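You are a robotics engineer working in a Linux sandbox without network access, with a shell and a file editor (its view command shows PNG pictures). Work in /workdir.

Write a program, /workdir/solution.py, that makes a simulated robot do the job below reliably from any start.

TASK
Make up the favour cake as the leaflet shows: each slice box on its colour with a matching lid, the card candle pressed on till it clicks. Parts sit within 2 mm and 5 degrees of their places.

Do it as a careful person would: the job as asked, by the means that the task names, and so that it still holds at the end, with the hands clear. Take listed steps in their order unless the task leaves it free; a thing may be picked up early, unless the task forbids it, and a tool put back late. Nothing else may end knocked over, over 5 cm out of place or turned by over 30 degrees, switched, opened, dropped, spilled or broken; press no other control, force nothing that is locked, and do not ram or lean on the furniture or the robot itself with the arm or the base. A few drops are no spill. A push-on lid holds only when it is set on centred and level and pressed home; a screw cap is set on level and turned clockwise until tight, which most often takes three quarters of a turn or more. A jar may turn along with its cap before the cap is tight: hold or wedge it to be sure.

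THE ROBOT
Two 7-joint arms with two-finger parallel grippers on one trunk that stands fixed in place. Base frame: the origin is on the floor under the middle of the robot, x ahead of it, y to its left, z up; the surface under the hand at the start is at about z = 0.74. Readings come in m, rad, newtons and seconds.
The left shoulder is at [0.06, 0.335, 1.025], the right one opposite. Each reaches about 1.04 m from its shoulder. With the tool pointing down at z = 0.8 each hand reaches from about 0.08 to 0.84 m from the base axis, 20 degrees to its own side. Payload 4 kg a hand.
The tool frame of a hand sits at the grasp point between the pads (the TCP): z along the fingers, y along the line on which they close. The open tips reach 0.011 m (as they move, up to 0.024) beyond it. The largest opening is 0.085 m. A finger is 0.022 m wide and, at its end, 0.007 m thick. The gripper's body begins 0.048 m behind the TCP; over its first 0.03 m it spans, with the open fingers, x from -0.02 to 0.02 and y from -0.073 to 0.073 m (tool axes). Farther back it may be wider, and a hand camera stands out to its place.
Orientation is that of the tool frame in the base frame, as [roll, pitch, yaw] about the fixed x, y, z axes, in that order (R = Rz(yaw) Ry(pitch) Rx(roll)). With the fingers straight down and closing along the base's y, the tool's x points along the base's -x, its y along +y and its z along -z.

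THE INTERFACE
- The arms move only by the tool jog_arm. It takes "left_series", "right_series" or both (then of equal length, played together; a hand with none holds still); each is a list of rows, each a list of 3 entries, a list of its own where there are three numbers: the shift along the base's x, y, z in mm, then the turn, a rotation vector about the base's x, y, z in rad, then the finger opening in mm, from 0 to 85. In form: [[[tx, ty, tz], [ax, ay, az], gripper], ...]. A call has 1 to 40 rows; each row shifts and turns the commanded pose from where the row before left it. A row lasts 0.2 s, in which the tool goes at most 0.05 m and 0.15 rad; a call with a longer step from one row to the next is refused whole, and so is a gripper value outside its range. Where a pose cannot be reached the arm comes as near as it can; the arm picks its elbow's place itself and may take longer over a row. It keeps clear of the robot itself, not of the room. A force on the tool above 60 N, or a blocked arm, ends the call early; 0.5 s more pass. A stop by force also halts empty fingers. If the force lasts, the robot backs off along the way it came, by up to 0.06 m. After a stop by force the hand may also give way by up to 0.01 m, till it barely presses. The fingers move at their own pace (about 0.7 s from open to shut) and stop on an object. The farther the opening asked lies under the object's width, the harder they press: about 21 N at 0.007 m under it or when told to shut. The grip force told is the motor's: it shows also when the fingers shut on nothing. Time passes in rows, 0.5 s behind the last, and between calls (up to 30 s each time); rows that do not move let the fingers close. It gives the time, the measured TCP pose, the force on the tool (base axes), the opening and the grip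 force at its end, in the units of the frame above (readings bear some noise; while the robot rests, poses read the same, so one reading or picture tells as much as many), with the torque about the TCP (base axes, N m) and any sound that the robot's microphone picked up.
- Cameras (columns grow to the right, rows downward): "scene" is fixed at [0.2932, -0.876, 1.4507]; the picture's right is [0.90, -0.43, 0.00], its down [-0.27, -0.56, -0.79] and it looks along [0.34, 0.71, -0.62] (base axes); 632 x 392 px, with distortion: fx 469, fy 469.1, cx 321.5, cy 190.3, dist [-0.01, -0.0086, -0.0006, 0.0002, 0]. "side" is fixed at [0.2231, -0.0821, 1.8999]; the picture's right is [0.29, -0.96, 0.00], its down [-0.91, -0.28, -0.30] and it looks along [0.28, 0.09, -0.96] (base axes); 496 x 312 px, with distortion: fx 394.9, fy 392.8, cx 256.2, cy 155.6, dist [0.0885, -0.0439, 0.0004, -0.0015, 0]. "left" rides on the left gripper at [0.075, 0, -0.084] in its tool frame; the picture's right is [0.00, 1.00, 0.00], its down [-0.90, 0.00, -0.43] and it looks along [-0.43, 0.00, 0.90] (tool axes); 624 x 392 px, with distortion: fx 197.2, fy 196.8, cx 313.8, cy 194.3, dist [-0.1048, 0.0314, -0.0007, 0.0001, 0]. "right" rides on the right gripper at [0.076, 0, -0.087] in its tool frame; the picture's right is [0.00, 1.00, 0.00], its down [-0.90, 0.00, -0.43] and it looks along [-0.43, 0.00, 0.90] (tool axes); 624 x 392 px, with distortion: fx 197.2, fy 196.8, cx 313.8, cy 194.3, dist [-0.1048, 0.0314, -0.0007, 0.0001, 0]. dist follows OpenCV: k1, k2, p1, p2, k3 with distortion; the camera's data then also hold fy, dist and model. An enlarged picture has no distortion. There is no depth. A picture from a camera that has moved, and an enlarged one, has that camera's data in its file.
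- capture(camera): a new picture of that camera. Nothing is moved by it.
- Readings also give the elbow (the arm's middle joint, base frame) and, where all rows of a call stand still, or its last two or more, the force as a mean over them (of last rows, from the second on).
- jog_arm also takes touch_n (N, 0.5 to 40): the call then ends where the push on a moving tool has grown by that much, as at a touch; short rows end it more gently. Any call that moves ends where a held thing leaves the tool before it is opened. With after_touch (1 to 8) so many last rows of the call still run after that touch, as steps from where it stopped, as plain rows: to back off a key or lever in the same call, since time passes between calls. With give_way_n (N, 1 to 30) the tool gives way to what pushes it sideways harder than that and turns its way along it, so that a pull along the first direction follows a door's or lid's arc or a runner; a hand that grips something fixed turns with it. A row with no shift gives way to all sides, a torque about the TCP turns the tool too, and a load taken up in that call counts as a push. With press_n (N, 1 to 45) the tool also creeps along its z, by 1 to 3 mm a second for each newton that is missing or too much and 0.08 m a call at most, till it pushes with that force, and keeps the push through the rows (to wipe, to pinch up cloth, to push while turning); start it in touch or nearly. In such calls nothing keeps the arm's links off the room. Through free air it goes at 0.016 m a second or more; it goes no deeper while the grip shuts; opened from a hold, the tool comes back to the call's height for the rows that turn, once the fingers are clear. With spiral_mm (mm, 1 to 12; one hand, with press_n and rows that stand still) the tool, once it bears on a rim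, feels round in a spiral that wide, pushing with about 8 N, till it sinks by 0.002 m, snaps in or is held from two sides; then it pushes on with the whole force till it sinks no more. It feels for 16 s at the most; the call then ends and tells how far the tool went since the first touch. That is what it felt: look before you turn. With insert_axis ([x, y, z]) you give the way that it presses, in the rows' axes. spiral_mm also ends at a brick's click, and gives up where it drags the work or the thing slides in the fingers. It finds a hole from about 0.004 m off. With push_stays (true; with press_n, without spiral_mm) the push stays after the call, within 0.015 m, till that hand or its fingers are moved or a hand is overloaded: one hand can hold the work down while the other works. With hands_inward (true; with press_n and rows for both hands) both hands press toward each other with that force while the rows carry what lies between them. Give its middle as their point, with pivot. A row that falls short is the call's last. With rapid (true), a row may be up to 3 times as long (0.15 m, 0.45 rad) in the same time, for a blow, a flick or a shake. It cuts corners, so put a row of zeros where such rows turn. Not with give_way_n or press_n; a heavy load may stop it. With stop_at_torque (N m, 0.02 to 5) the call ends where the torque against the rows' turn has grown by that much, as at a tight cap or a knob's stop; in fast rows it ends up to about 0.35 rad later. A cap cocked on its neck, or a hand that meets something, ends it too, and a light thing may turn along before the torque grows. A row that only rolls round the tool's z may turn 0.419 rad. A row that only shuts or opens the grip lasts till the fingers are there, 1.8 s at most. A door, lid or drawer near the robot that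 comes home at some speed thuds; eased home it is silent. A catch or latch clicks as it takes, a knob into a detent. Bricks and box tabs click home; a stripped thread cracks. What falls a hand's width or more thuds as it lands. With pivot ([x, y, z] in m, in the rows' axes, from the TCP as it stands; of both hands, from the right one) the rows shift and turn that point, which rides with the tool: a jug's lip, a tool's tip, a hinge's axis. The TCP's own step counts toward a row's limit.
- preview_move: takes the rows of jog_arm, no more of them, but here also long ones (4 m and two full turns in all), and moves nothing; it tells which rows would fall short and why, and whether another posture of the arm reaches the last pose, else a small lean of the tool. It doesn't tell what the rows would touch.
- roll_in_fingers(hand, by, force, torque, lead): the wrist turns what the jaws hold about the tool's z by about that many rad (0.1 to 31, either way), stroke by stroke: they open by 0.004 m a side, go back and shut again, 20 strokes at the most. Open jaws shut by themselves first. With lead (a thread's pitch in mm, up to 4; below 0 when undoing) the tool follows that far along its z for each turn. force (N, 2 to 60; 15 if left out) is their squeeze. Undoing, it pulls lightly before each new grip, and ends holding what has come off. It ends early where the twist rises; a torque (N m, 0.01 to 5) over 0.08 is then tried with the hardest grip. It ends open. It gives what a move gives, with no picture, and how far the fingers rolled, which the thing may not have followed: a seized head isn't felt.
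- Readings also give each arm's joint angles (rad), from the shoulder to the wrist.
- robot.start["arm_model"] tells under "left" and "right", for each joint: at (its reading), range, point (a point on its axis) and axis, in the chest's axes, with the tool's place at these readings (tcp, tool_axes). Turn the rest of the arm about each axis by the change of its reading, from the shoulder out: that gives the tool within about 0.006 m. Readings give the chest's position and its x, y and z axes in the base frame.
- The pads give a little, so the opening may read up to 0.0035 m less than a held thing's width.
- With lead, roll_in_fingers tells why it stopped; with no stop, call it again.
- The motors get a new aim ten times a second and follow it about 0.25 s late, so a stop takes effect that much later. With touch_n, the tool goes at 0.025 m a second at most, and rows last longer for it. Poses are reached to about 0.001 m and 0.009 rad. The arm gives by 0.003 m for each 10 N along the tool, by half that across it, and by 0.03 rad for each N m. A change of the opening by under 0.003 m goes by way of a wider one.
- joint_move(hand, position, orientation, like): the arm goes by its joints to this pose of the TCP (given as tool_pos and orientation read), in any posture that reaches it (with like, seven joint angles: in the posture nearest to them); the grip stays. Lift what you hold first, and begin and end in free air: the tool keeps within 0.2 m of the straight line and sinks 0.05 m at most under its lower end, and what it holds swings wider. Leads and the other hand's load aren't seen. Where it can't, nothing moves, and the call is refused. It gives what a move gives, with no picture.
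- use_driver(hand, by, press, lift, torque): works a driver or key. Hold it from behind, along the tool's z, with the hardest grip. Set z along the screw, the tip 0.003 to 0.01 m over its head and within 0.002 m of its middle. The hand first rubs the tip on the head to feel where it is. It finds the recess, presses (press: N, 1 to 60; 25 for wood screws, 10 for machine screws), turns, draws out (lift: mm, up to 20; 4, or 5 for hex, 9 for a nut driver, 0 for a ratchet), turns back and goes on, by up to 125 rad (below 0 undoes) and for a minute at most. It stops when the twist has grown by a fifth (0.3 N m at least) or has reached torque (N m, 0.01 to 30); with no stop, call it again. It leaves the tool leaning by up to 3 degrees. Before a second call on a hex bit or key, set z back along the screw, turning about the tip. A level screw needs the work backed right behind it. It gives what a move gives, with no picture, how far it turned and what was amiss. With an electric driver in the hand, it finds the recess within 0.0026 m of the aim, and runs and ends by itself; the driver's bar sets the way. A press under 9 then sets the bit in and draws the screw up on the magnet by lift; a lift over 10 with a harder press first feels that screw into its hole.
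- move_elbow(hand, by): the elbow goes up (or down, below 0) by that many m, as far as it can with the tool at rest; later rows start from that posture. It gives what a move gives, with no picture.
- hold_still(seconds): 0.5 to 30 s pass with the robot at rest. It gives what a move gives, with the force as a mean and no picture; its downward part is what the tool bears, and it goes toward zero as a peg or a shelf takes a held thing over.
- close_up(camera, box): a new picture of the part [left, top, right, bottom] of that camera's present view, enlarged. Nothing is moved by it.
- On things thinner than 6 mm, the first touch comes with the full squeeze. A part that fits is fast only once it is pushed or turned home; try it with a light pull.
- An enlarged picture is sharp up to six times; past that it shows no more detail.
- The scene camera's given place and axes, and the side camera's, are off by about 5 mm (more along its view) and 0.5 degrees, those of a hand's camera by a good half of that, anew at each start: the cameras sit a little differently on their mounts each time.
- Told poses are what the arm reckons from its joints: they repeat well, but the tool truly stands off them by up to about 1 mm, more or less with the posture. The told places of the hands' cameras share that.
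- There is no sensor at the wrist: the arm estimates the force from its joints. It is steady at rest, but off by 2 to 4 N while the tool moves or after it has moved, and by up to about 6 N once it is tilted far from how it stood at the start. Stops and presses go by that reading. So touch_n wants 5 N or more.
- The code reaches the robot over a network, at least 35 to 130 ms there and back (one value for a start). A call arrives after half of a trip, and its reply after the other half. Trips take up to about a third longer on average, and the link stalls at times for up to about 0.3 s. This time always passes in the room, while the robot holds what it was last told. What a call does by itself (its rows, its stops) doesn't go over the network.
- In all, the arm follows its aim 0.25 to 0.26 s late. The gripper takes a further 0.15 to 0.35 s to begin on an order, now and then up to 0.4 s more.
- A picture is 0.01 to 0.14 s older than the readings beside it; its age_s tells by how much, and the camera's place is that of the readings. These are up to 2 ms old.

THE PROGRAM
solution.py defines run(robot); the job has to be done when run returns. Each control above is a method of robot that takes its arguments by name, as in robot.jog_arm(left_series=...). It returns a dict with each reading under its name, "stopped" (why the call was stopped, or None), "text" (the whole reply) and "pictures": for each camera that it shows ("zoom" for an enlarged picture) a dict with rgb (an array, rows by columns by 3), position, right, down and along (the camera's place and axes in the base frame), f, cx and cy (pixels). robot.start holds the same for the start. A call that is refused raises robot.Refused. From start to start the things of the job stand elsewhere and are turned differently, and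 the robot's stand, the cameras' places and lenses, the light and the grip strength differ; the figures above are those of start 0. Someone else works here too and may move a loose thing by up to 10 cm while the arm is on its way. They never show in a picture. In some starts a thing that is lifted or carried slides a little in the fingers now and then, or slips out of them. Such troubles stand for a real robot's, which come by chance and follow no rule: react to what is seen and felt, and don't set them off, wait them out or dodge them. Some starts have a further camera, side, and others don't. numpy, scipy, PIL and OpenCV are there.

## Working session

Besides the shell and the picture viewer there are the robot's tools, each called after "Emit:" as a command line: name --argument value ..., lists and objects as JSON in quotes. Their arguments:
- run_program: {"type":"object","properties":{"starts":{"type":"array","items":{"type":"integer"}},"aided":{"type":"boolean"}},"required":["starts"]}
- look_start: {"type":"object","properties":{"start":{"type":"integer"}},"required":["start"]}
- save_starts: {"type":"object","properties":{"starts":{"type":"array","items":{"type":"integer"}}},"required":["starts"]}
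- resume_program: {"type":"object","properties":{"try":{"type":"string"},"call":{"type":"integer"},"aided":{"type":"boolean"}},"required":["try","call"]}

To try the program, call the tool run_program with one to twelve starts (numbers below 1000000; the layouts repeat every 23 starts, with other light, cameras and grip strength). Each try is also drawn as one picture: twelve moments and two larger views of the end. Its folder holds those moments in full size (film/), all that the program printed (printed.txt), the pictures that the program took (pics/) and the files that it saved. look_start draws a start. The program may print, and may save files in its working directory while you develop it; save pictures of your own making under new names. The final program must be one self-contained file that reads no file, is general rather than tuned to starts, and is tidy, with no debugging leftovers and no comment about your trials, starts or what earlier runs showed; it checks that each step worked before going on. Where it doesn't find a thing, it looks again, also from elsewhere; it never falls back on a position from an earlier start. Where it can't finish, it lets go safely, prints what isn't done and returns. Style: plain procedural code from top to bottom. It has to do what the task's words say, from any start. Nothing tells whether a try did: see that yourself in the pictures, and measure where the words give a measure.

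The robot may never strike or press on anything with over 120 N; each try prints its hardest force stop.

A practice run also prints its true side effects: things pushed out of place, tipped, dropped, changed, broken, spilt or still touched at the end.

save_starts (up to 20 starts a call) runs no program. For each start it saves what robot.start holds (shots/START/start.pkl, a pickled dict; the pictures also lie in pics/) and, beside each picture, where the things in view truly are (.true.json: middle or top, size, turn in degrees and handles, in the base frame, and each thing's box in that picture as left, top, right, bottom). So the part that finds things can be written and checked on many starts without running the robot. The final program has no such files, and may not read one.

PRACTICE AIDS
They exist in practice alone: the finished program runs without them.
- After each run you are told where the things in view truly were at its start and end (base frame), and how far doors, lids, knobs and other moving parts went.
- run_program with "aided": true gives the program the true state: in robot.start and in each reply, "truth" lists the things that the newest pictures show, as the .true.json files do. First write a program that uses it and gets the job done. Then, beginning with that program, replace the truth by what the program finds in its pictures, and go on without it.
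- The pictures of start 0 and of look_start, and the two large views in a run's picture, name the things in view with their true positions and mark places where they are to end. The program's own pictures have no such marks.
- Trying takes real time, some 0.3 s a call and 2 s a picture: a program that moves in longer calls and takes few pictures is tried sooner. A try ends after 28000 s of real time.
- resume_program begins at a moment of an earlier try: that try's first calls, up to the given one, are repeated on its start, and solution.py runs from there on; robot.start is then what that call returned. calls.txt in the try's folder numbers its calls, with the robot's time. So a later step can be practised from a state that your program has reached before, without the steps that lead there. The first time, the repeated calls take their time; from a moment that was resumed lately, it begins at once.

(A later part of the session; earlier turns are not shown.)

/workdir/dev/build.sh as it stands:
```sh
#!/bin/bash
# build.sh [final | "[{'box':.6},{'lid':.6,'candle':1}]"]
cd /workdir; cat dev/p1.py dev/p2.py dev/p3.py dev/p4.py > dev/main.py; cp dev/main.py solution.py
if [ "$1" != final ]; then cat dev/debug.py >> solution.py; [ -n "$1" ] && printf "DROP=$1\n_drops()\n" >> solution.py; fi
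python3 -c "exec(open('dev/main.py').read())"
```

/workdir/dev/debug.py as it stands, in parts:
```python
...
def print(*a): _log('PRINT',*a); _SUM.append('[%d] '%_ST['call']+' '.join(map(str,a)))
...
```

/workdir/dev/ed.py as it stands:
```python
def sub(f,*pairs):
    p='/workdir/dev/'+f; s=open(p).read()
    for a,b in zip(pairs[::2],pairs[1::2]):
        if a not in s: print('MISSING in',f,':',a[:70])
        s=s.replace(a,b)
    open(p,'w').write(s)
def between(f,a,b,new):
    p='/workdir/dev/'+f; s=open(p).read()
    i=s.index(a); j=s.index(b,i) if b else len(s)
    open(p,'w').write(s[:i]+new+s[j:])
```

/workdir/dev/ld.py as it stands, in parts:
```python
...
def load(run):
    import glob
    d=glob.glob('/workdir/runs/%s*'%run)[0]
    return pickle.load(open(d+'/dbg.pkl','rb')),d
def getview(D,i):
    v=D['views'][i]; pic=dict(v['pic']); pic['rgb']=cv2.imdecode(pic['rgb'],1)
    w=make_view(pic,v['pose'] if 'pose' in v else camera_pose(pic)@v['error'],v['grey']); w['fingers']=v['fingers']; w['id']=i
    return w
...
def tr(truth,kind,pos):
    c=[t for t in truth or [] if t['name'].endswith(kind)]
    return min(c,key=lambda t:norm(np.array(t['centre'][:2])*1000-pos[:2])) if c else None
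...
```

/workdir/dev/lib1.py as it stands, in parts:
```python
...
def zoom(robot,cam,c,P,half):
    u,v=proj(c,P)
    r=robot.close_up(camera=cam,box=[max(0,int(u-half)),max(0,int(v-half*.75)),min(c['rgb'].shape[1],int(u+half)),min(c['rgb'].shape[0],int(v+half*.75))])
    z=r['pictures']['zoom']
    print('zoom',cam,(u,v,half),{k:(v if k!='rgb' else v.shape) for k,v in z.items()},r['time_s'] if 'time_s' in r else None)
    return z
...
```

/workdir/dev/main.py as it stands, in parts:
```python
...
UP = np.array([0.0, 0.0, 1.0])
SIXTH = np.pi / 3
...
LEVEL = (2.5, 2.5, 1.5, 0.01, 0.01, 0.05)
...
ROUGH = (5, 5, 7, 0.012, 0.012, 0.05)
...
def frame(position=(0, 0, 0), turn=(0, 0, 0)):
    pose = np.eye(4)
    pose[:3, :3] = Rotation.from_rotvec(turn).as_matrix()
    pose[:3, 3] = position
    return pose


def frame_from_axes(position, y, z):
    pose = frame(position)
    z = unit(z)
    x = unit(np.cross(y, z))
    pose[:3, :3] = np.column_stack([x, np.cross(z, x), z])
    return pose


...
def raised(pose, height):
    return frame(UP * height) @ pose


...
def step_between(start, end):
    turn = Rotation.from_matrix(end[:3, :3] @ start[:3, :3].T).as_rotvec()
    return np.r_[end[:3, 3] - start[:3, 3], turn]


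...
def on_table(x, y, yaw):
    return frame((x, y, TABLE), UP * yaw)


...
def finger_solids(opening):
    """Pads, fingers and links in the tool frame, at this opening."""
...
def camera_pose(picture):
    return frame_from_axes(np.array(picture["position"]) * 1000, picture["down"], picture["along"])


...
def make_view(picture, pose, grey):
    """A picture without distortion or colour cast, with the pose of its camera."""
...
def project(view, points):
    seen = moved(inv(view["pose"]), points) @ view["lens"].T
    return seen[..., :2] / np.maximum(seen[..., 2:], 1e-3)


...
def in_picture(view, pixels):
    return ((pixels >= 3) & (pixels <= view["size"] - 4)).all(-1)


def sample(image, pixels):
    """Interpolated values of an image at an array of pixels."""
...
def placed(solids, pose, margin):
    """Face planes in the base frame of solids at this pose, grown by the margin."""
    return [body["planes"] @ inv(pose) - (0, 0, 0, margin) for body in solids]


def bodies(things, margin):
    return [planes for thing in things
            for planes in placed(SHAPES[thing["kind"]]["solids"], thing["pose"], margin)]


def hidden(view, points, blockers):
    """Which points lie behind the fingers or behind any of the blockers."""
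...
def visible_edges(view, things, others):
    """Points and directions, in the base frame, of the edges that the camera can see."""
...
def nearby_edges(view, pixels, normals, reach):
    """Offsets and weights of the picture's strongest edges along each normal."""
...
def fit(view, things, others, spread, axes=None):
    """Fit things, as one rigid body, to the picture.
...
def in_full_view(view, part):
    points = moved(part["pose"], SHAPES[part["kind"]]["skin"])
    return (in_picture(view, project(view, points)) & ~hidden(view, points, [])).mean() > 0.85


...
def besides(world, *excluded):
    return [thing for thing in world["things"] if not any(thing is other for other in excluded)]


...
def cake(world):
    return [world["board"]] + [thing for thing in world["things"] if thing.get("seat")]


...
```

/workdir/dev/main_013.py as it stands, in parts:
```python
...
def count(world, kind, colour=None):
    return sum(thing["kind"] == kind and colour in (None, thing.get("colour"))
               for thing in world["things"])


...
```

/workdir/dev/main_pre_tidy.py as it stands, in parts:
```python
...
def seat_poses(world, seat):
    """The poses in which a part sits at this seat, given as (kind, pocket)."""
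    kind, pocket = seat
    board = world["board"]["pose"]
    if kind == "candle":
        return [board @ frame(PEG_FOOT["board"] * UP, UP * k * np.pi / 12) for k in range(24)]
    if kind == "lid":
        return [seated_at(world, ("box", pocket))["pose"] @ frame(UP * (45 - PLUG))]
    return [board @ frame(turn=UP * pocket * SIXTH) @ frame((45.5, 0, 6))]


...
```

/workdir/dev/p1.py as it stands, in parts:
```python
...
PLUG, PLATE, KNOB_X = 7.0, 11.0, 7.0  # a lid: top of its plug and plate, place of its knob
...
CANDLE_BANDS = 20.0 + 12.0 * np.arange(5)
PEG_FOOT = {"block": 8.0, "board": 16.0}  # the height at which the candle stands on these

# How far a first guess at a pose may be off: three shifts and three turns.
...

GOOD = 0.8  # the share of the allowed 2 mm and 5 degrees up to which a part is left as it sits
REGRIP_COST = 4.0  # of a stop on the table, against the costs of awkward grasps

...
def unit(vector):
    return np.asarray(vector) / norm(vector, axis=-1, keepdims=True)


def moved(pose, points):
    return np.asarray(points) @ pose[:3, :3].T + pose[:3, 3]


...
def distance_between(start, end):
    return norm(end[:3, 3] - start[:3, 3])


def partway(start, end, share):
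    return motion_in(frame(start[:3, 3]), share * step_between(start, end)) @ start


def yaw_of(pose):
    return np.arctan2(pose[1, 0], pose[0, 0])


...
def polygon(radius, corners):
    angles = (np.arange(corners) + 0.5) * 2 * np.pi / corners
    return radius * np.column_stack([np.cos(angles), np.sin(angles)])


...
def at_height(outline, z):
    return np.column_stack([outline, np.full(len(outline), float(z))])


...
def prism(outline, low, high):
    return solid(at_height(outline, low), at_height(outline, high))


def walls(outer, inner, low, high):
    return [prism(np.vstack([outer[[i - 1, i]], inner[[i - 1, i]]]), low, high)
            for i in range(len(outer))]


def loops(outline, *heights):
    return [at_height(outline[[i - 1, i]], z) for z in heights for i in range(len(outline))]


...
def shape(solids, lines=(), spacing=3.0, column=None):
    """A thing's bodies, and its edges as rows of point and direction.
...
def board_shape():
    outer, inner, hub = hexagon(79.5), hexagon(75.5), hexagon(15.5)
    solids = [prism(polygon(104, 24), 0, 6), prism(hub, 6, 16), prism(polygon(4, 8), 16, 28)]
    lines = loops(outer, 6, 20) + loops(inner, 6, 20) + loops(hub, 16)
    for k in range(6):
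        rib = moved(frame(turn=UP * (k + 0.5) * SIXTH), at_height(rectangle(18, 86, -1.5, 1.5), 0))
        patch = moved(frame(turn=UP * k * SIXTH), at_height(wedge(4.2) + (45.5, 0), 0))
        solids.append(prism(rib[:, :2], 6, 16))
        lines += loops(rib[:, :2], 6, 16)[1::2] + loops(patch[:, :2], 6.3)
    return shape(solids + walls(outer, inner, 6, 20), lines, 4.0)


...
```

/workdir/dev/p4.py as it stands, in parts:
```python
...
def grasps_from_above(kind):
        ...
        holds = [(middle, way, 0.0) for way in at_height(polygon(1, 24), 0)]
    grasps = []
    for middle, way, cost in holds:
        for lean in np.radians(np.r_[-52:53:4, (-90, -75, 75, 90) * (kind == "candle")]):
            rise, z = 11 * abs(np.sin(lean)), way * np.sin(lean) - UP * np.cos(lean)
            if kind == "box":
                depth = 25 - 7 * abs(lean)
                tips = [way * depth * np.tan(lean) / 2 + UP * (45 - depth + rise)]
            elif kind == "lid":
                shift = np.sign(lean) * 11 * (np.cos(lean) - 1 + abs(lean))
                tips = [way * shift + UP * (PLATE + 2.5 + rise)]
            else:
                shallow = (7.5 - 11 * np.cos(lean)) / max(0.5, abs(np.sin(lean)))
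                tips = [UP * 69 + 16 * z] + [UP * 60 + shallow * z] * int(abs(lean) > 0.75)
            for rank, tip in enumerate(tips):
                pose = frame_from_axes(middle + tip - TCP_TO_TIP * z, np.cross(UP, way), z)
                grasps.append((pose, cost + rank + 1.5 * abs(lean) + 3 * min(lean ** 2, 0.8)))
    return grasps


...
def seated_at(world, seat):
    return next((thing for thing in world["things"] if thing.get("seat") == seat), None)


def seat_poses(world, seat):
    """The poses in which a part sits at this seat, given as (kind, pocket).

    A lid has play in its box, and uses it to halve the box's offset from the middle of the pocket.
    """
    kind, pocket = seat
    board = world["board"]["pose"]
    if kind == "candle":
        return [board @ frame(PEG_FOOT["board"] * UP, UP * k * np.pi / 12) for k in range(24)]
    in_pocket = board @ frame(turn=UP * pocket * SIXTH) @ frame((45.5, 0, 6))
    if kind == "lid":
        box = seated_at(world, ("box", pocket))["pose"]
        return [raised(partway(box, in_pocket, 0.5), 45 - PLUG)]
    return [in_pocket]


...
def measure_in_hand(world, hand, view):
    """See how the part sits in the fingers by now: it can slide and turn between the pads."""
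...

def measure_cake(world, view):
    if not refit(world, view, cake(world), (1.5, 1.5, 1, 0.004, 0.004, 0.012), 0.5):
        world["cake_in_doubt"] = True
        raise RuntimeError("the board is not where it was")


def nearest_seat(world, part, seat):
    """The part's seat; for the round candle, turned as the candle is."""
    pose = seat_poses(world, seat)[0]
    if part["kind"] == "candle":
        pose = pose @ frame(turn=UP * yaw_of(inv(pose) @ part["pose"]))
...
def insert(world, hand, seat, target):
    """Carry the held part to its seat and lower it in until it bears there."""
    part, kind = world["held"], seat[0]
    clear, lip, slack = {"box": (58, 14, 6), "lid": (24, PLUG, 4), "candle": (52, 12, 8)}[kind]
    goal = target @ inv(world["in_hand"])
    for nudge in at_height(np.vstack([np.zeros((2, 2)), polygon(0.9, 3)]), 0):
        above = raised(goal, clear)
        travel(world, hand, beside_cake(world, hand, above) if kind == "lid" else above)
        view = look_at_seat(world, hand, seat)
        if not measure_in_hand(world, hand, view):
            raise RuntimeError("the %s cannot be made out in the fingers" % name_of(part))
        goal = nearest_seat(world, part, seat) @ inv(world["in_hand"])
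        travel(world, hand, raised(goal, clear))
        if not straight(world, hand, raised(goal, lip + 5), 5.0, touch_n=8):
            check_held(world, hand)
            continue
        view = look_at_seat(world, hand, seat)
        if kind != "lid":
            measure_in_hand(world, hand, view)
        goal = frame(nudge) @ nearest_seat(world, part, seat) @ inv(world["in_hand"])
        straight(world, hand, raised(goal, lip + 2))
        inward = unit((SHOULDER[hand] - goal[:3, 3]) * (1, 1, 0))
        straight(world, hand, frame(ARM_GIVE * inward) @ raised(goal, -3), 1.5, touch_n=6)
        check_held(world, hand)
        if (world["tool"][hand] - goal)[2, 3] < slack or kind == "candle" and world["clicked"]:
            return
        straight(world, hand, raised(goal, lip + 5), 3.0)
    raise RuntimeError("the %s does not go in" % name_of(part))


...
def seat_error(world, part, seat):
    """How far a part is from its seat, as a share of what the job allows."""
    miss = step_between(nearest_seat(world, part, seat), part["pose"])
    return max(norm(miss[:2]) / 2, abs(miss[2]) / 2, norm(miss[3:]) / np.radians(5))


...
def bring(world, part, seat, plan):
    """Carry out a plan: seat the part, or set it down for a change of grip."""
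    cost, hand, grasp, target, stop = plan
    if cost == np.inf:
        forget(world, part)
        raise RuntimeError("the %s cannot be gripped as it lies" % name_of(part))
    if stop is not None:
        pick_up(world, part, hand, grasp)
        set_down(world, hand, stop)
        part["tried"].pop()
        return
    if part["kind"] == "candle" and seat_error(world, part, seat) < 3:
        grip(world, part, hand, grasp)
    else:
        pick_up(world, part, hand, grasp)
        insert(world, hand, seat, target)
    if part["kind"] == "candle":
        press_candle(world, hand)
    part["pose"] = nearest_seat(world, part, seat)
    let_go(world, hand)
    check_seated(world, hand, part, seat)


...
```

View /workdir/dev/last_check.png

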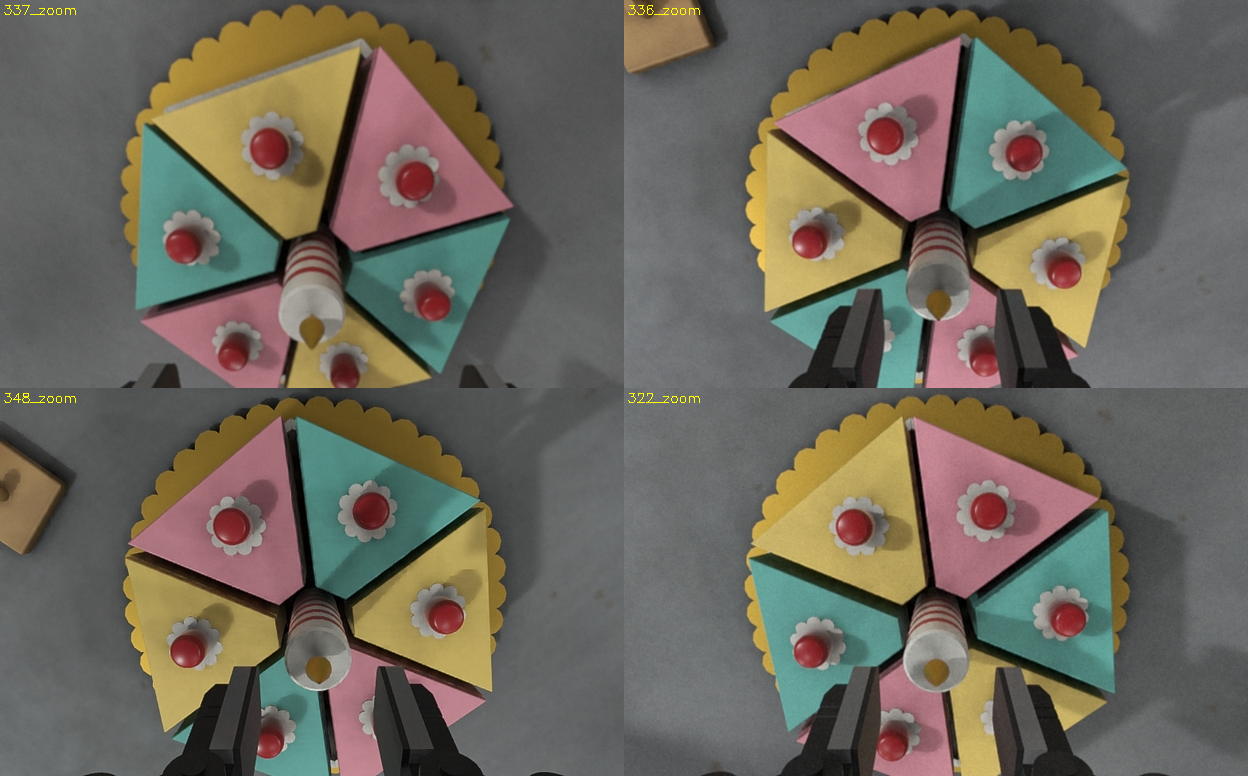

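```bash
cd /workdir && cat > dev/m3043.py <<'E'
import json,glob,sys
exec(open('/workdir/dev/main.py').read())
def V(f):
    j=json.load(open(f[:-3]+'json')); j['rgb']=cv2.imread(f)[:,:,::-1]
    return make_view(j,camera_pose(j),1)
mount=frame_from_axes((75,0,-84),(-.9,0,-.43),(-.43,0,.9))
for f in sorted(glob.glob('/workdir/runs/032_start3043/pics/*zoom.png'))[-4:]:
    v=V(f); v['fingers']=placed(finger_solids(85 if '337' in f else 28),v['pose']@inv(mount),8)
    best=None
    for dz in range(-16,17,4):
        b={'kind':'board','pose':raised(on_table(666,39,0),dz)}
        P=[frame(turn=UP*k*SIXTH)@frame((45.5,0,6)) for k in range(6)]
        c=[b]+[{'kind':'box','pose':b['pose']@p} for p in P]+[{'kind':'lid','pose':b['pose']@p@frame(38*UP)} for p in P]
        for sp in (ROUGH,LEVEL):
            can=[{'kind':'candle','pose':raised(b['pose'],h)} for h in (16,70)]
            m,s=fit(v,c,can,sp)
            for t in c: t['pose']=m@t['pose']
        if best is None or s>best[0]: best=(s,c,can)
    s,c,can=best; r=[]
    for t in c[7:]:
        m,s2=fit(v,[t],[o for o in c if o is not t]+can,(1,1,.1,.002,.002,.02))
        r.append((np.round(step_between(t['pose'],m@t['pose'])[:2],1).tolist(),round(float(s2),2)))
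    print(f[-12:],'share %.2f'%s,c[0]['pose'][:3,3].round(1),r)
E
python3 dev/m3043.py; python3 - <<'E'
import numpy as np
B=np.array([666,39])
for n,P in (('box',[(712,38),(689,78),(645,78),(621,39),(645,0),(689,0)]),('lid',[(713,38),(688,77),(645,79),(622,39),(644,1),(689,0)])):
  for r in (45,45.5):
    print(n,r,[round(float(np.linalg.norm(np.array(p)-B-r*np.array([np.cos(k*np.pi/3),np.sin(k*np.pi/3)]))),1) for k,p in enumerate(P)])
E
tail -25 runs/032_start3043/calls.txt | tr '\n' ';'
```

```text
326_zoom.png share 0.64 [665.3  38.1 739.6] [([0.2, -0.1], 0.84), ([-2.5, 0.5], 0.86), ([0.0, 0.0], 0.0), ([0.0, 0.0], 0.0), ([0.2, 0.0], 0.99), ([-0.3, 0.0], 0.93)]
329_zoom.png share 0.57 [665.8  38.4 740.4] [([0.1, -0.2], 0.89), ([-2.7, 0.2], 0.87), ([0.0, 0.0], 0.0), ([0.0, 0.0], 0.0), ([-0.0, -0.1], 0.92), ([-0.3, -0.0], 0.86)]
334_zoom.png share 0.60 [663.9  37.7 740.4] [([1.6, -0.9], 0.98), ([-0.1, 0.0], 0.91), ([0.0, 0.0], 0.0), ([0.0, 0.0], 0.0), ([0.5, 1.1], 0.95), ([0.1, 0.0], 0.97)]
337_zoom.png share 0.58 [665.6  38.5 740.4] [([1.7, -0.7], 0.92), ([-0.2, -0.0], 0.89), ([1.6, 1.1], 0.79), ([0.2, 0.4], 0.9), ([0.4, 0.2], 0.94), ([0.4, -0.1], 0.92)]
box 45 [1.4, 0.5, 1.5, 0.0, 1.5, 0.5]
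box 45.5 [1.1, 0.5, 1.8, 0.5, 1.8, 0.5]
lid 45 [2.2, 1.1, 1.8, 1.0, 1.1, 0.5]
lid 45.5 [1.8, 1.6, 1.8, 1.5, 1.6, 0.5]
273 507.5 s jog_arm;274 509.0 s jog_arm;275 509.1 s close_up;276 514.3 s jog_arm;277 518.4 s jog_arm;278 518.5 s close_up;279 520.0 s jog_arm;280 522.8 s jog_arm;281 524.3 s jog_arm;282 526.3 s jog_arm;283 526.4 s close_up;284 531.3 s jog_arm;285 531.4 s close_up;286 533.9 s jog_arm;287 536.3 s jog_arm;288 536.4 s close_up;289 538.4 s jog_arm;290 541.6 s jog_arm;291 542.9 s jog_arm;292 544.3 s jog_arm;293 544.6 s close_up;294 548.8 s jog_arm;295 550.1 s move_elbow;296 550.2 s close_up;297 555.9 s jog_arm;
```

```bash
cd /workdir; cat dev/ld.py; cat > dev/rim.py <<'E'
exec(open('/workdir/dev/ld.py').read())
import pickle,sys
rows=[]
for run in ('022_start1012','022_start1015','023_start1025','023_start1030'):
    d=pickle.load(open('/workdir/runs/%s/dbg.pkl'%run,'rb'))
    fs=[f for f in d['fits'] if f['things'][0]['kind']=='board' and len(f['things'])==1 and f['result'][1]>.7]
    for f in (fs[2],fs[9]):
        v=getview(d,f['view']); pose=f['result'][0]@f['things'][0]['pose']
        r,a=np.meshgrid(np.arange(110,90,-.2),np.radians(np.arange(0,180,.125)),indexing='ij')
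        P=np.stack([r*np.cos(a),r*np.sin(a),0*r+6],-1)
        im=sample(v['rgb'],project(v,moved(pose,P)))
        im[40,::8]=255; im[:12,::240]=255
        rows.append(im)
cv2.imwrite('/workdir/dev/rim.png',np.vstack(rows)[:,:,::-1])
E
python3 dev/rim.py
```

```text
import pickle,sys,re
exec(open('/workdir/dev/main.py').read())
np.set_printoptions(precision=2,suppress=True,linewidth=200)
def load(run):
    import glob
    d=glob.glob('/workdir/runs/%s*'%run)[0]
    return pickle.load(open(d+'/dbg.pkl','rb')),d
def getview(D,i):
    v=D['views'][i]; pic=dict(v['pic']); pic['rgb']=cv2.imdecode(pic['rgb'],1)
    w=make_view(pic,v['pose'] if 'pose' in v else camera_pose(pic)@v['error'],v['grey']); w['fingers']=v['fingers']; w['id']=i
    return w
def P(p): return None if p is None else (p[:3,3].round(1).tolist(),np.degrees(Rotation.from_matrix(p[:3,:3]).as_euler('xyz')).round(1).tolist())
def draw(view,things,others=(),scale=2,col=(255,0,0),img=None):
    if img is None: img=cv2.resize(np.clip(view['rgb'],0,255).astype(np.uint8),None,fx=scale,fy=scale,interpolation=cv2.INTER_CUBIC)
    things=[t for t in things if len(SHAPES[t['kind']]['edges'])]
    if things:
        pts,_=visible_edges(view,things,list(others))
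        for p in project(view,pts): cv2.circle(img,tuple(int(round(x)) for x in (p+.5)*scale-.5),1,col,-1)
    return img
def save(name,img): cv2.imwrite('/workdir/out/'+name,img[:,:,::-1])
def tr(truth,kind,pos):
    c=[t for t in truth or [] if t['name'].endswith(kind)]
    return min(c,key=lambda t:norm(np.array(t['centre'][:2])*1000-pos[:2])) if c else None
def yawerr(t,pose): return (np.degrees(yaw_of(pose))-t['yaw']-90+180)%360-180[ WARN:0@0.647] global loadsave.cpp:1063 imwrite_ Unsupported depth image for selected encoder is fallbacked to CV_8U.
```

View /workdir/dev/rim.png

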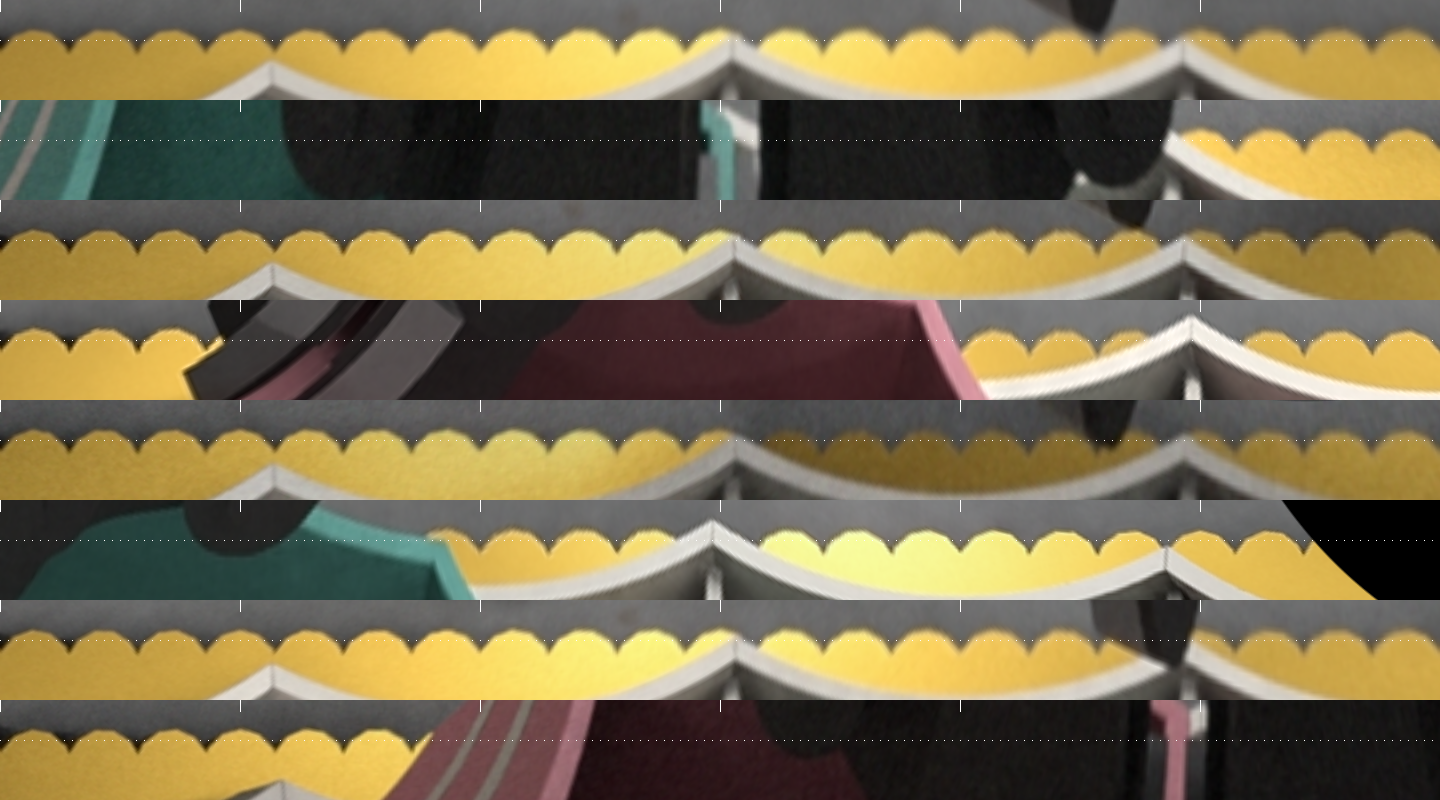

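```bash
cd /workdir && cat > dev/rim2.py <<'E'
exec(open('/workdir/dev/ld.py').read())
obs=[]
for run in ('022_start1012','022_start1015','023_start1025','023_start1030','022_start1018','023_start1027'):
    d,_=load(run)
    fs=[f for f in d['fits'] if f['things'][0]['kind']=='board' and len(f['things'])==1 and f['result'][1]>.7]
    for f in fs[:9]:
        v=getview(d,f['view']); pose=f['result'][0]@f['things'][0]['pose']
        b={'kind':'board','pose':pose}
        for phi in np.radians(np.arange(-48,49,12)):
            a=(np.arange(42)+.5)*2*np.pi/42
            n=np.column_stack([np.cos(a+phi),np.sin(a+phi),0*a]); rad=np.column_stack([np.cos(a),np.sin(a),0*a])
            Pl=96*rad+8*n+6*UP; Pw=moved(pose,Pl); px=project(v,Pw)
            t=project(v,moved(pose,Pl+.1*np.cross(UP,n)))-px; nn=unit(t)[:,::-1]*(1,-1)
            J=np.column_stack([((project(v,moved(pose,Pl+.1*e))-px)*nn).sum(1)/.1 for e in (rad,n,UP)])
            ok=in_picture(v,px)&~hidden(v,Pw+UP*.2,bodies([b],0))
            pl,w=nearby_edges(v,px,nn,4)
            for i in np.flatnonzero(ok&(w[:,0]>.8)): obs.append([*J[i],pl[i,0],phi])
o=np.array(obs); print(len(o))
r=least_squares(lambda x:o[:,:3]@x-o[:,3],np.zeros(3),loss='cauchy',f_scale=.3); print(r.x+(96,8,6),np.median(abs(r.fun)))
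for p in np.unique(o[:,4]): m=o[:,4]==p; print(round(np.degrees(p)),np.median(-r.fun[m]/o[m,1]).round(2))
E
python3 dev/rim2.py
```

```text
19257
[95.78  8.1   5.81] 0.13140415229046573
-48 -0.0
-36 -0.01
-24 -0.01
-12 -0.0
0 0.0
12 0.01
24 0.0
36 0.0
48 0.0
```

```bash
cd /workdir && cp dev/p1.py dev/p1_032.py && cp dev/p4.py dev/p4_032.py && python3 - <<'E'
exec(open('dev/ed.py').read())
sub('p1.py',
'''    solids = [prism(polygon(104, 24), 0, 6), prism(hub''','''    solids = [prism(polygon(104, 24), 0, 5.8), prism(hub''',
'''    return shape(solids + walls(outer, inner, 6, 20), lines, 4.0)''',
'''    for angle in (np.arange(42) + 0.5) * np.pi / 21:
        scallop = moved(frame(turn=UP * angle), at_height(polygon(8.35, 12) + (95.8, 0), 0))
        lines += loops(np.roll(scallop[:, :2], 1, 0), 5.8)[:3]
    return shape(solids + walls(outer, inner, 6, 20), lines, 4.0)''')
E
cat dev/p1.py dev/p2.py dev/p3.py dev/p4.py > dev/main.py
cat > dev/acc.py <<'E'
# for each let-go check: the part's offset from the board-ideal, by the old measure and with the rim
exec(open('/workdir/dev/ld.py').read())
import glob
def ideal(board,part):
    P=[board@frame(turn=UP*k*SIXTH)@frame((45.5,0,6 if part['kind']=='box' else 44)) for k in range(6)]
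    k=int(np.argmin([distance_between(p,part['pose']) for p in P])); return k,P[k]
def off(board,part):
    k,p=ideal(board,part); return step_between(p,part['pose'])[:3]
R=[]
for dd in sorted(sum([glob.glob('/workdir/runs/'+g) for g in sys.argv[2:]],[])):
    d,_=load(dd.split('/')[-1]); F=d['fits']
    for i,f in enumerate(F):
        t=f['things'][0]
        if t['kind'] in('box','lid') and np.allclose(f['spread'],(1,1,1,.02,.02,.02)):
            c=next(g for g in F[i::-1] if g['things'][0]['kind']=='board' and np.allclose(g['spread'][:2],1.5))
            if c['view']!=f['view']: continue
            v=getview(d,f['view'])
            board=next(o for o in f['others'] if o['kind']=='board'); rest=[o for o in f['others'] if o is not board]
            part=dict(t,pose=f['result'][0]@t['pose'])
            m,s=fit(v,[board],rest+[part],(1.5,1.5,1,.004,.004,.012)); nb=m@board['pose']
            n=len(visible_edges(v,[board],rest+[part])[0])
            row=dict(run=dd[-13:],kind=t['kind'],k=ideal(nb,part)[0],old=off(board['pose'],part),new=off(nb,part),share=s,n=n,eye=v['pose'][:3,3]-part['pose'][:3,3],view=f['view'],tilt=step_between(on_table(0,0,yaw_of(nb)),nb)[2:5])
            T=d['views'][f['view']]['truth']
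            tb,tp=tr(T,'board',nb[:3,3]),tr(T,t['kind'],part['pose'][:3,3])
            if tb and tp:
                B=on_table(*np.array(tb['centre'][:2])*1000,yaw_of(nb))
                row['true']=np.array(tp['centre'][:2])*1000-ideal(B,part)[1][:2,3]
            R.append(row)
pickle.dump(R,open('/workdir/out/%s.pkl'%sys.argv[1],'wb'))
for kind in('box','lid'):
    r=[x for x in R if x['kind']==kind]; o,n=np.array([x['old'] for x in r]),np.array([x['new'] for x in r])
    print(kind,len(r),'share',np.percentile([x['share'] for x in r],[0,10,50]),'n',np.percentile([x['n'] for x in r],[0,10,50]))
    print(' old',o.mean(0),o.std(0),'new',n.mean(0),n.std(0),'diff',(o-n).std(0),'top',np.sort(norm(n[:,:2],axis=1))[::-1][:8])
    if 'true' in r[0]:
        m=[i for i,x in enumerate(r) if 'true' in x]; t=np.array([r[i]['true'] for i in m])
        print(' true',t.mean(0),t.std(0),'true-old',(t-o[m,:2]).std(0),'true-new',(t-n[m,:2]).std(0))
E
(OMP_NUM_THREADS=1 OPENBLAS_NUM_THREADS=1 python3 dev/acc.py a14 '014*' > out/a14.txt &  OMP_NUM_THREADS=1 OPENBLAS_NUM_THREADS=1 python3 dev/acc.py a22 '022*' '023*' > out/a22.txt; wait); cat out/a14.txt out/a22.txt
```

```text
box 72 share [0.87 0.89 0.93] n [102.  138.9 357. ]
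 old [ 0.16 -0.05  0.1 ] [0.31 0.28 0.21] new [ 0.17 -0.08  0.22] [0.34 0.31 0.2 ] diff [0.11 0.09 0.16] top [0.97 0.9  0.88 0.87 0.84 0.83 0.81 0.72]
 true [0.05 0.01] [0.6  0.67] true-old [0.56 0.59] true-new [0.53 0.56]
lid 72 share [0.77 0.87 0.95] n [ 50.   68.2 118.5]
 old [ 0.36 -0.06  0.18] [0.38 0.42 0.31] new [ 0.54 -0.15  0.63] [0.4  0.44 0.23] diff [0.2  0.17 0.29] top [1.47 1.43 1.36 1.36 1.29 1.25 1.24 1.22]
 true [ 0.55 -0.13] [0.65 0.69] true-old [0.56 0.54] true-new [0.47 0.52]
box 138 share [0.86 0.9  0.94] n [ 65.  131.7 360. ]
 old [ 0.14 -0.02  0.08] [0.27 0.27 0.24] new [ 0.16 -0.03  0.22] [0.29 0.3  0.22] diff [0.1  0.11 0.16] top [0.92 0.89 0.84 0.81 0.8  0.8  0.76 0.76]
lid 138 share [0.82 0.88 0.95] n [ 48.   70.7 114.5]
 old [0.34 0.04 0.14] [0.39 0.46 0.33] new [0.54 0.   0.62] [0.44 0.46 0.25] diff [0.22 0.2  0.32] top [1.57 1.54 1.52 1.5  1.5  1.49 1.39 1.34]
```

```bash
cd /workdir && cat > dev/acc2.py <<'E'
exec(open('/workdir/dev/ld.py').read())
import glob
A=pickle.load(open('/workdir/out/a22.pkl','rb'))+pickle.load(open('/workdir/out/a14.pkl','rb'))
C=[];M=[]
for run in sorted({a['run'] for a in A}):
    d,_=load('*'+run.split('/')[-1]); F=d['fits']
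    f=[f for f in F if f['things'][0]['kind']=='candle' and np.allclose(f['spread'],(1,1,1,.02,.02,.02))][-1]
    v=getview(d,f['view']); t=f['things'][0]
    board=next(o for o in f['others'] if o['kind']=='board'); rest=[o for o in f['others'] if o is not board]
    part=dict(t,pose=f['result'][0]@t['pose'])
    m,s=fit(v,[board],rest+[part],(1.5,1.5,1,.004,.004,.012)); nb=m@board['pose']
    C.append(np.r_[step_between(nb@frame(16*UP),part['pose'])[:3],s,len(visible_edges(v,[board],rest+[part])[0])])
    for a in A:
        if a['run']==run and a['kind']=='lid':
            p=nb@frame(turn=UP*a['k']*SIXTH)@frame((45.5,0,44))
            l=min((o for o in rest if o['kind']=='lid'),key=lambda o:distance_between(o['pose'],p))
            m,s=fit(v,[l],[o for o in f['others'] if o is not l]+[part],(1,1,1,.02,.02,.02))
            if s>.7 and in_full_view(v,l): M.append(np.r_[a['new'],step_between(p,m@l['pose'])[:3]])
C=np.array(C);M=np.array(M)
print('candle',C.mean(0),C.std(0),C.min(0),C.max(0),np.sort(norm(C[:,:2],axis=1))[-5:])
print(len(M),'lid seat/end',M.mean(0),M.std(0),'diff',(M[:,3:]-M[:,:3]).std(0),np.sort(norm((M[:,3:]-M[:,:3])[:,:2],axis=1))[-8:])
E
python3 dev/acc2.py
```

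```text
candle [ 0.22  0.04  0.97  0.97 85.17] [ 0.32  0.32  0.33  0.04 15.02] [-0.47 -0.52  0.25  0.77 62.  ] [  1.21   0.73   1.99   1.   151.  ] [0.69 0.74 0.77 1.19 1.32]
132 lid seat/end [ 0.47 -0.01  0.61  0.39  0.07  0.53] [0.41 0.48 0.23 0.43 0.48 0.27] diff [0.22 0.18 0.35] [0.52 0.52 0.53 0.54 0.56 0.56 0.59 0.6 ]
```

```bash
cd /workdir && python3 - <<'E'
exec(open('dev/ed.py').read())
sub('p1.py','''GOOD = 0.8  # the share of the allowed 2 mm and 5 degrees up to which a part is left as it sits
''','',
'''PEG_FOOT = {"block": 8.0, "board": 16.0}  # the height at which the candle stands on these
''','''PEG_FOOT = {"block": 8.0, "board": 16.9}  # the height at which the candle stands on these
SEAT_HEIGHT = {"box": 6.2, "lid": 44.6}
''')
sub('p4.py',
'''    """The poses in which a part sits at this seat, given as (kind, pocket).

    A lid has play in its box, and uses it to halve the box's offset from the middle of the pocket.
    """
''','''    """The poses in which a part sits at this seat, given as (kind, pocket)."""
''',
'''    in_pocket = board @ frame(turn=UP * pocket * SIXTH) @ frame((45.5, 0, 6))
    if kind == "lid":
        box = seated_at(world, ("box", pocket))["pose"]
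        return [raised(partway(box, in_pocket, 0.5), 45 - PLUG)]
    return [in_pocket]
''','''    return [board @ frame(turn=UP * pocket * SIXTH) @ frame((45.5, 0, SEAT_HEIGHT[kind]))]


def box_offset(world, pocket):
    """The shift from the middle of a pocket to the box that stands in it."""
    seat = ("box", pocket)
    return step_between(seat_poses(world, seat)[0], seated_at(world, seat)["pose"])[:3]
''',
'''def measure_cake(world, view):
''','''def measure_cake(world, view):
    """Measure the cake as a whole, then finely by the board alone, from which all seats count."""
''',
'''        raise RuntimeError("the board is not where it was")
''','''        raise RuntimeError("the board is not where it was")
    board = world["board"]
    motion, share = fit(view, [board], besides(world, board), (0.8, 0.8, 0.4, 0.002, 0.002, 0.006))
    if share > 0.7:
        for thing in cake(world):
            thing["pose"] = motion @ thing["pose"]
''',
'''        if kind != "lid":
            measure_in_hand(world, hand, view)
''','''        if kind == "lid":
            nudge = nudge + box_offset(world, seat[1]) / 2
        else:
            measure_in_hand(world, hand, view)
''',
'''    """How far a part is from its seat, as a share of what the job allows."""''',
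'''    """How far a part is from its seat; 1 is what the job allows, less a margin for measuring."""''',
'''max(norm(miss[:2]) / 2, abs(miss[2]) / 2, norm(miss[3:]) / np.radians(5))''',
'''max(norm(miss[:2]) / 1.4, abs(miss[2]) / 1.7, norm(miss[3:]) / np.radians(4))''',
'< GOOD','< 1','seat_error(world, part, seat) < 3','seat_error(world, part, seat) < 4')
E
dev/build.sh; diff dev/main.py dev/final_032.py; awk 'length>100' dev/main.py
```

```text
36,37c36
< PEG_FOOT = {"block": 8.0, "board": 16.9}  # the height at which the candle stands on these
< SEAT_HEIGHT = {"box": 6.2, "lid": 44.6}
---
> PEG_FOOT = {"block": 8.0, "board": 16.0}  # the height at which the candle stands on these
43a43
> GOOD = 0.8  # the share of the allowed 2 mm and 5 degrees up to which a part is left as it sits
203c203
<     solids = [prism(polygon(104, 24), 0, 5.8), prism(hub, 6, 16), prism(polygon(4, 8), 16, 28)]
---
>     solids = [prism(polygon(104, 24), 0, 6), prism(hub, 6, 16), prism(polygon(4, 8), 16, 28)]
210,212d209
<     for angle in (np.arange(42) + 0.5) * np.pi / 21:
<         scallop = moved(frame(turn=UP * angle), at_height(polygon(8.35, 12) + (95.8, 0), 0))
<         lines += loops(np.roll(scallop[:, :2], 1, 0), 5.8)[:3]
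1231c1228,1231
<     """The poses in which a part sits at this seat, given as (kind, pocket)."""
---
>     """The poses in which a part sits at this seat, given as (kind, pocket).
> 
>     A lid has play in its box, and uses it to halve the box's offset from the middle of the pocket.
>     """
1236,1242c1236,1240
<     return [board @ frame(turn=UP * pocket * SIXTH) @ frame((45.5, 0, SEAT_HEIGHT[kind]))]
< 
< 
< def box_offset(world, pocket):
<     """The shift from the middle of a pocket to the box that stands in it."""
<     seat = ("box", pocket)
<     return step_between(seat_poses(world, seat)[0], seated_at(world, seat)["pose"])[:3]
---
>     in_pocket = board @ frame(turn=UP * pocket * SIXTH) @ frame((45.5, 0, 6))
>     if kind == "lid":
>         box = seated_at(world, ("box", pocket))["pose"]
>         return [raised(partway(box, in_pocket, 0.5), 45 - PLUG)]
>     return [in_pocket]
1357d1354
<     """Measure the cake as a whole, then finely by the board alone, from which all seats count."""
1361,1365d1357
<     board = world["board"]
<     motion, share = fit(view, [board], besides(world, board), (0.8, 0.8, 0.4, 0.002, 0.002, 0.006))
<     if share > 0.7:
<         for thing in cake(world):
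<             thing["pose"] = motion @ thing["pose"]
1453,1455c1445
<         if kind == "lid":
<             nudge = nudge + box_offset(world, seat[1]) / 2
<         else:
---
>         if kind != "lid":
1478c1468
<     """How far a part is from its seat; 1 is what the job allows, less a margin for measuring."""
---
>     """How far a part is from its seat, as a share of what the job allows."""
1480c1470
<     return max(norm(miss[:2]) / 1.4, abs(miss[2]) / 1.7, norm(miss[3:]) / np.radians(4))
---
>     return max(norm(miss[:2]) / 2, abs(miss[2]) / 2, norm(miss[3:]) / np.radians(5))
1491c1481
<         if seen and seat_error(world, part, seat) < 1:
---
>         if seen and seat_error(world, part, seat) < GOOD:
1596c1586
<     if part["kind"] == "candle" and seat_error(world, part, seat) < 4:
---
>     if part["kind"] == "candle" and seat_error(world, part, seat) < 3:
1615c1605
<         if world["clicked"] if seat[0] == "candle" else seat_error(world, part, seat) < 1:
---
>         if world["clicked"] if seat[0] == "candle" else seat_error(world, part, seat) < GOOD:
```

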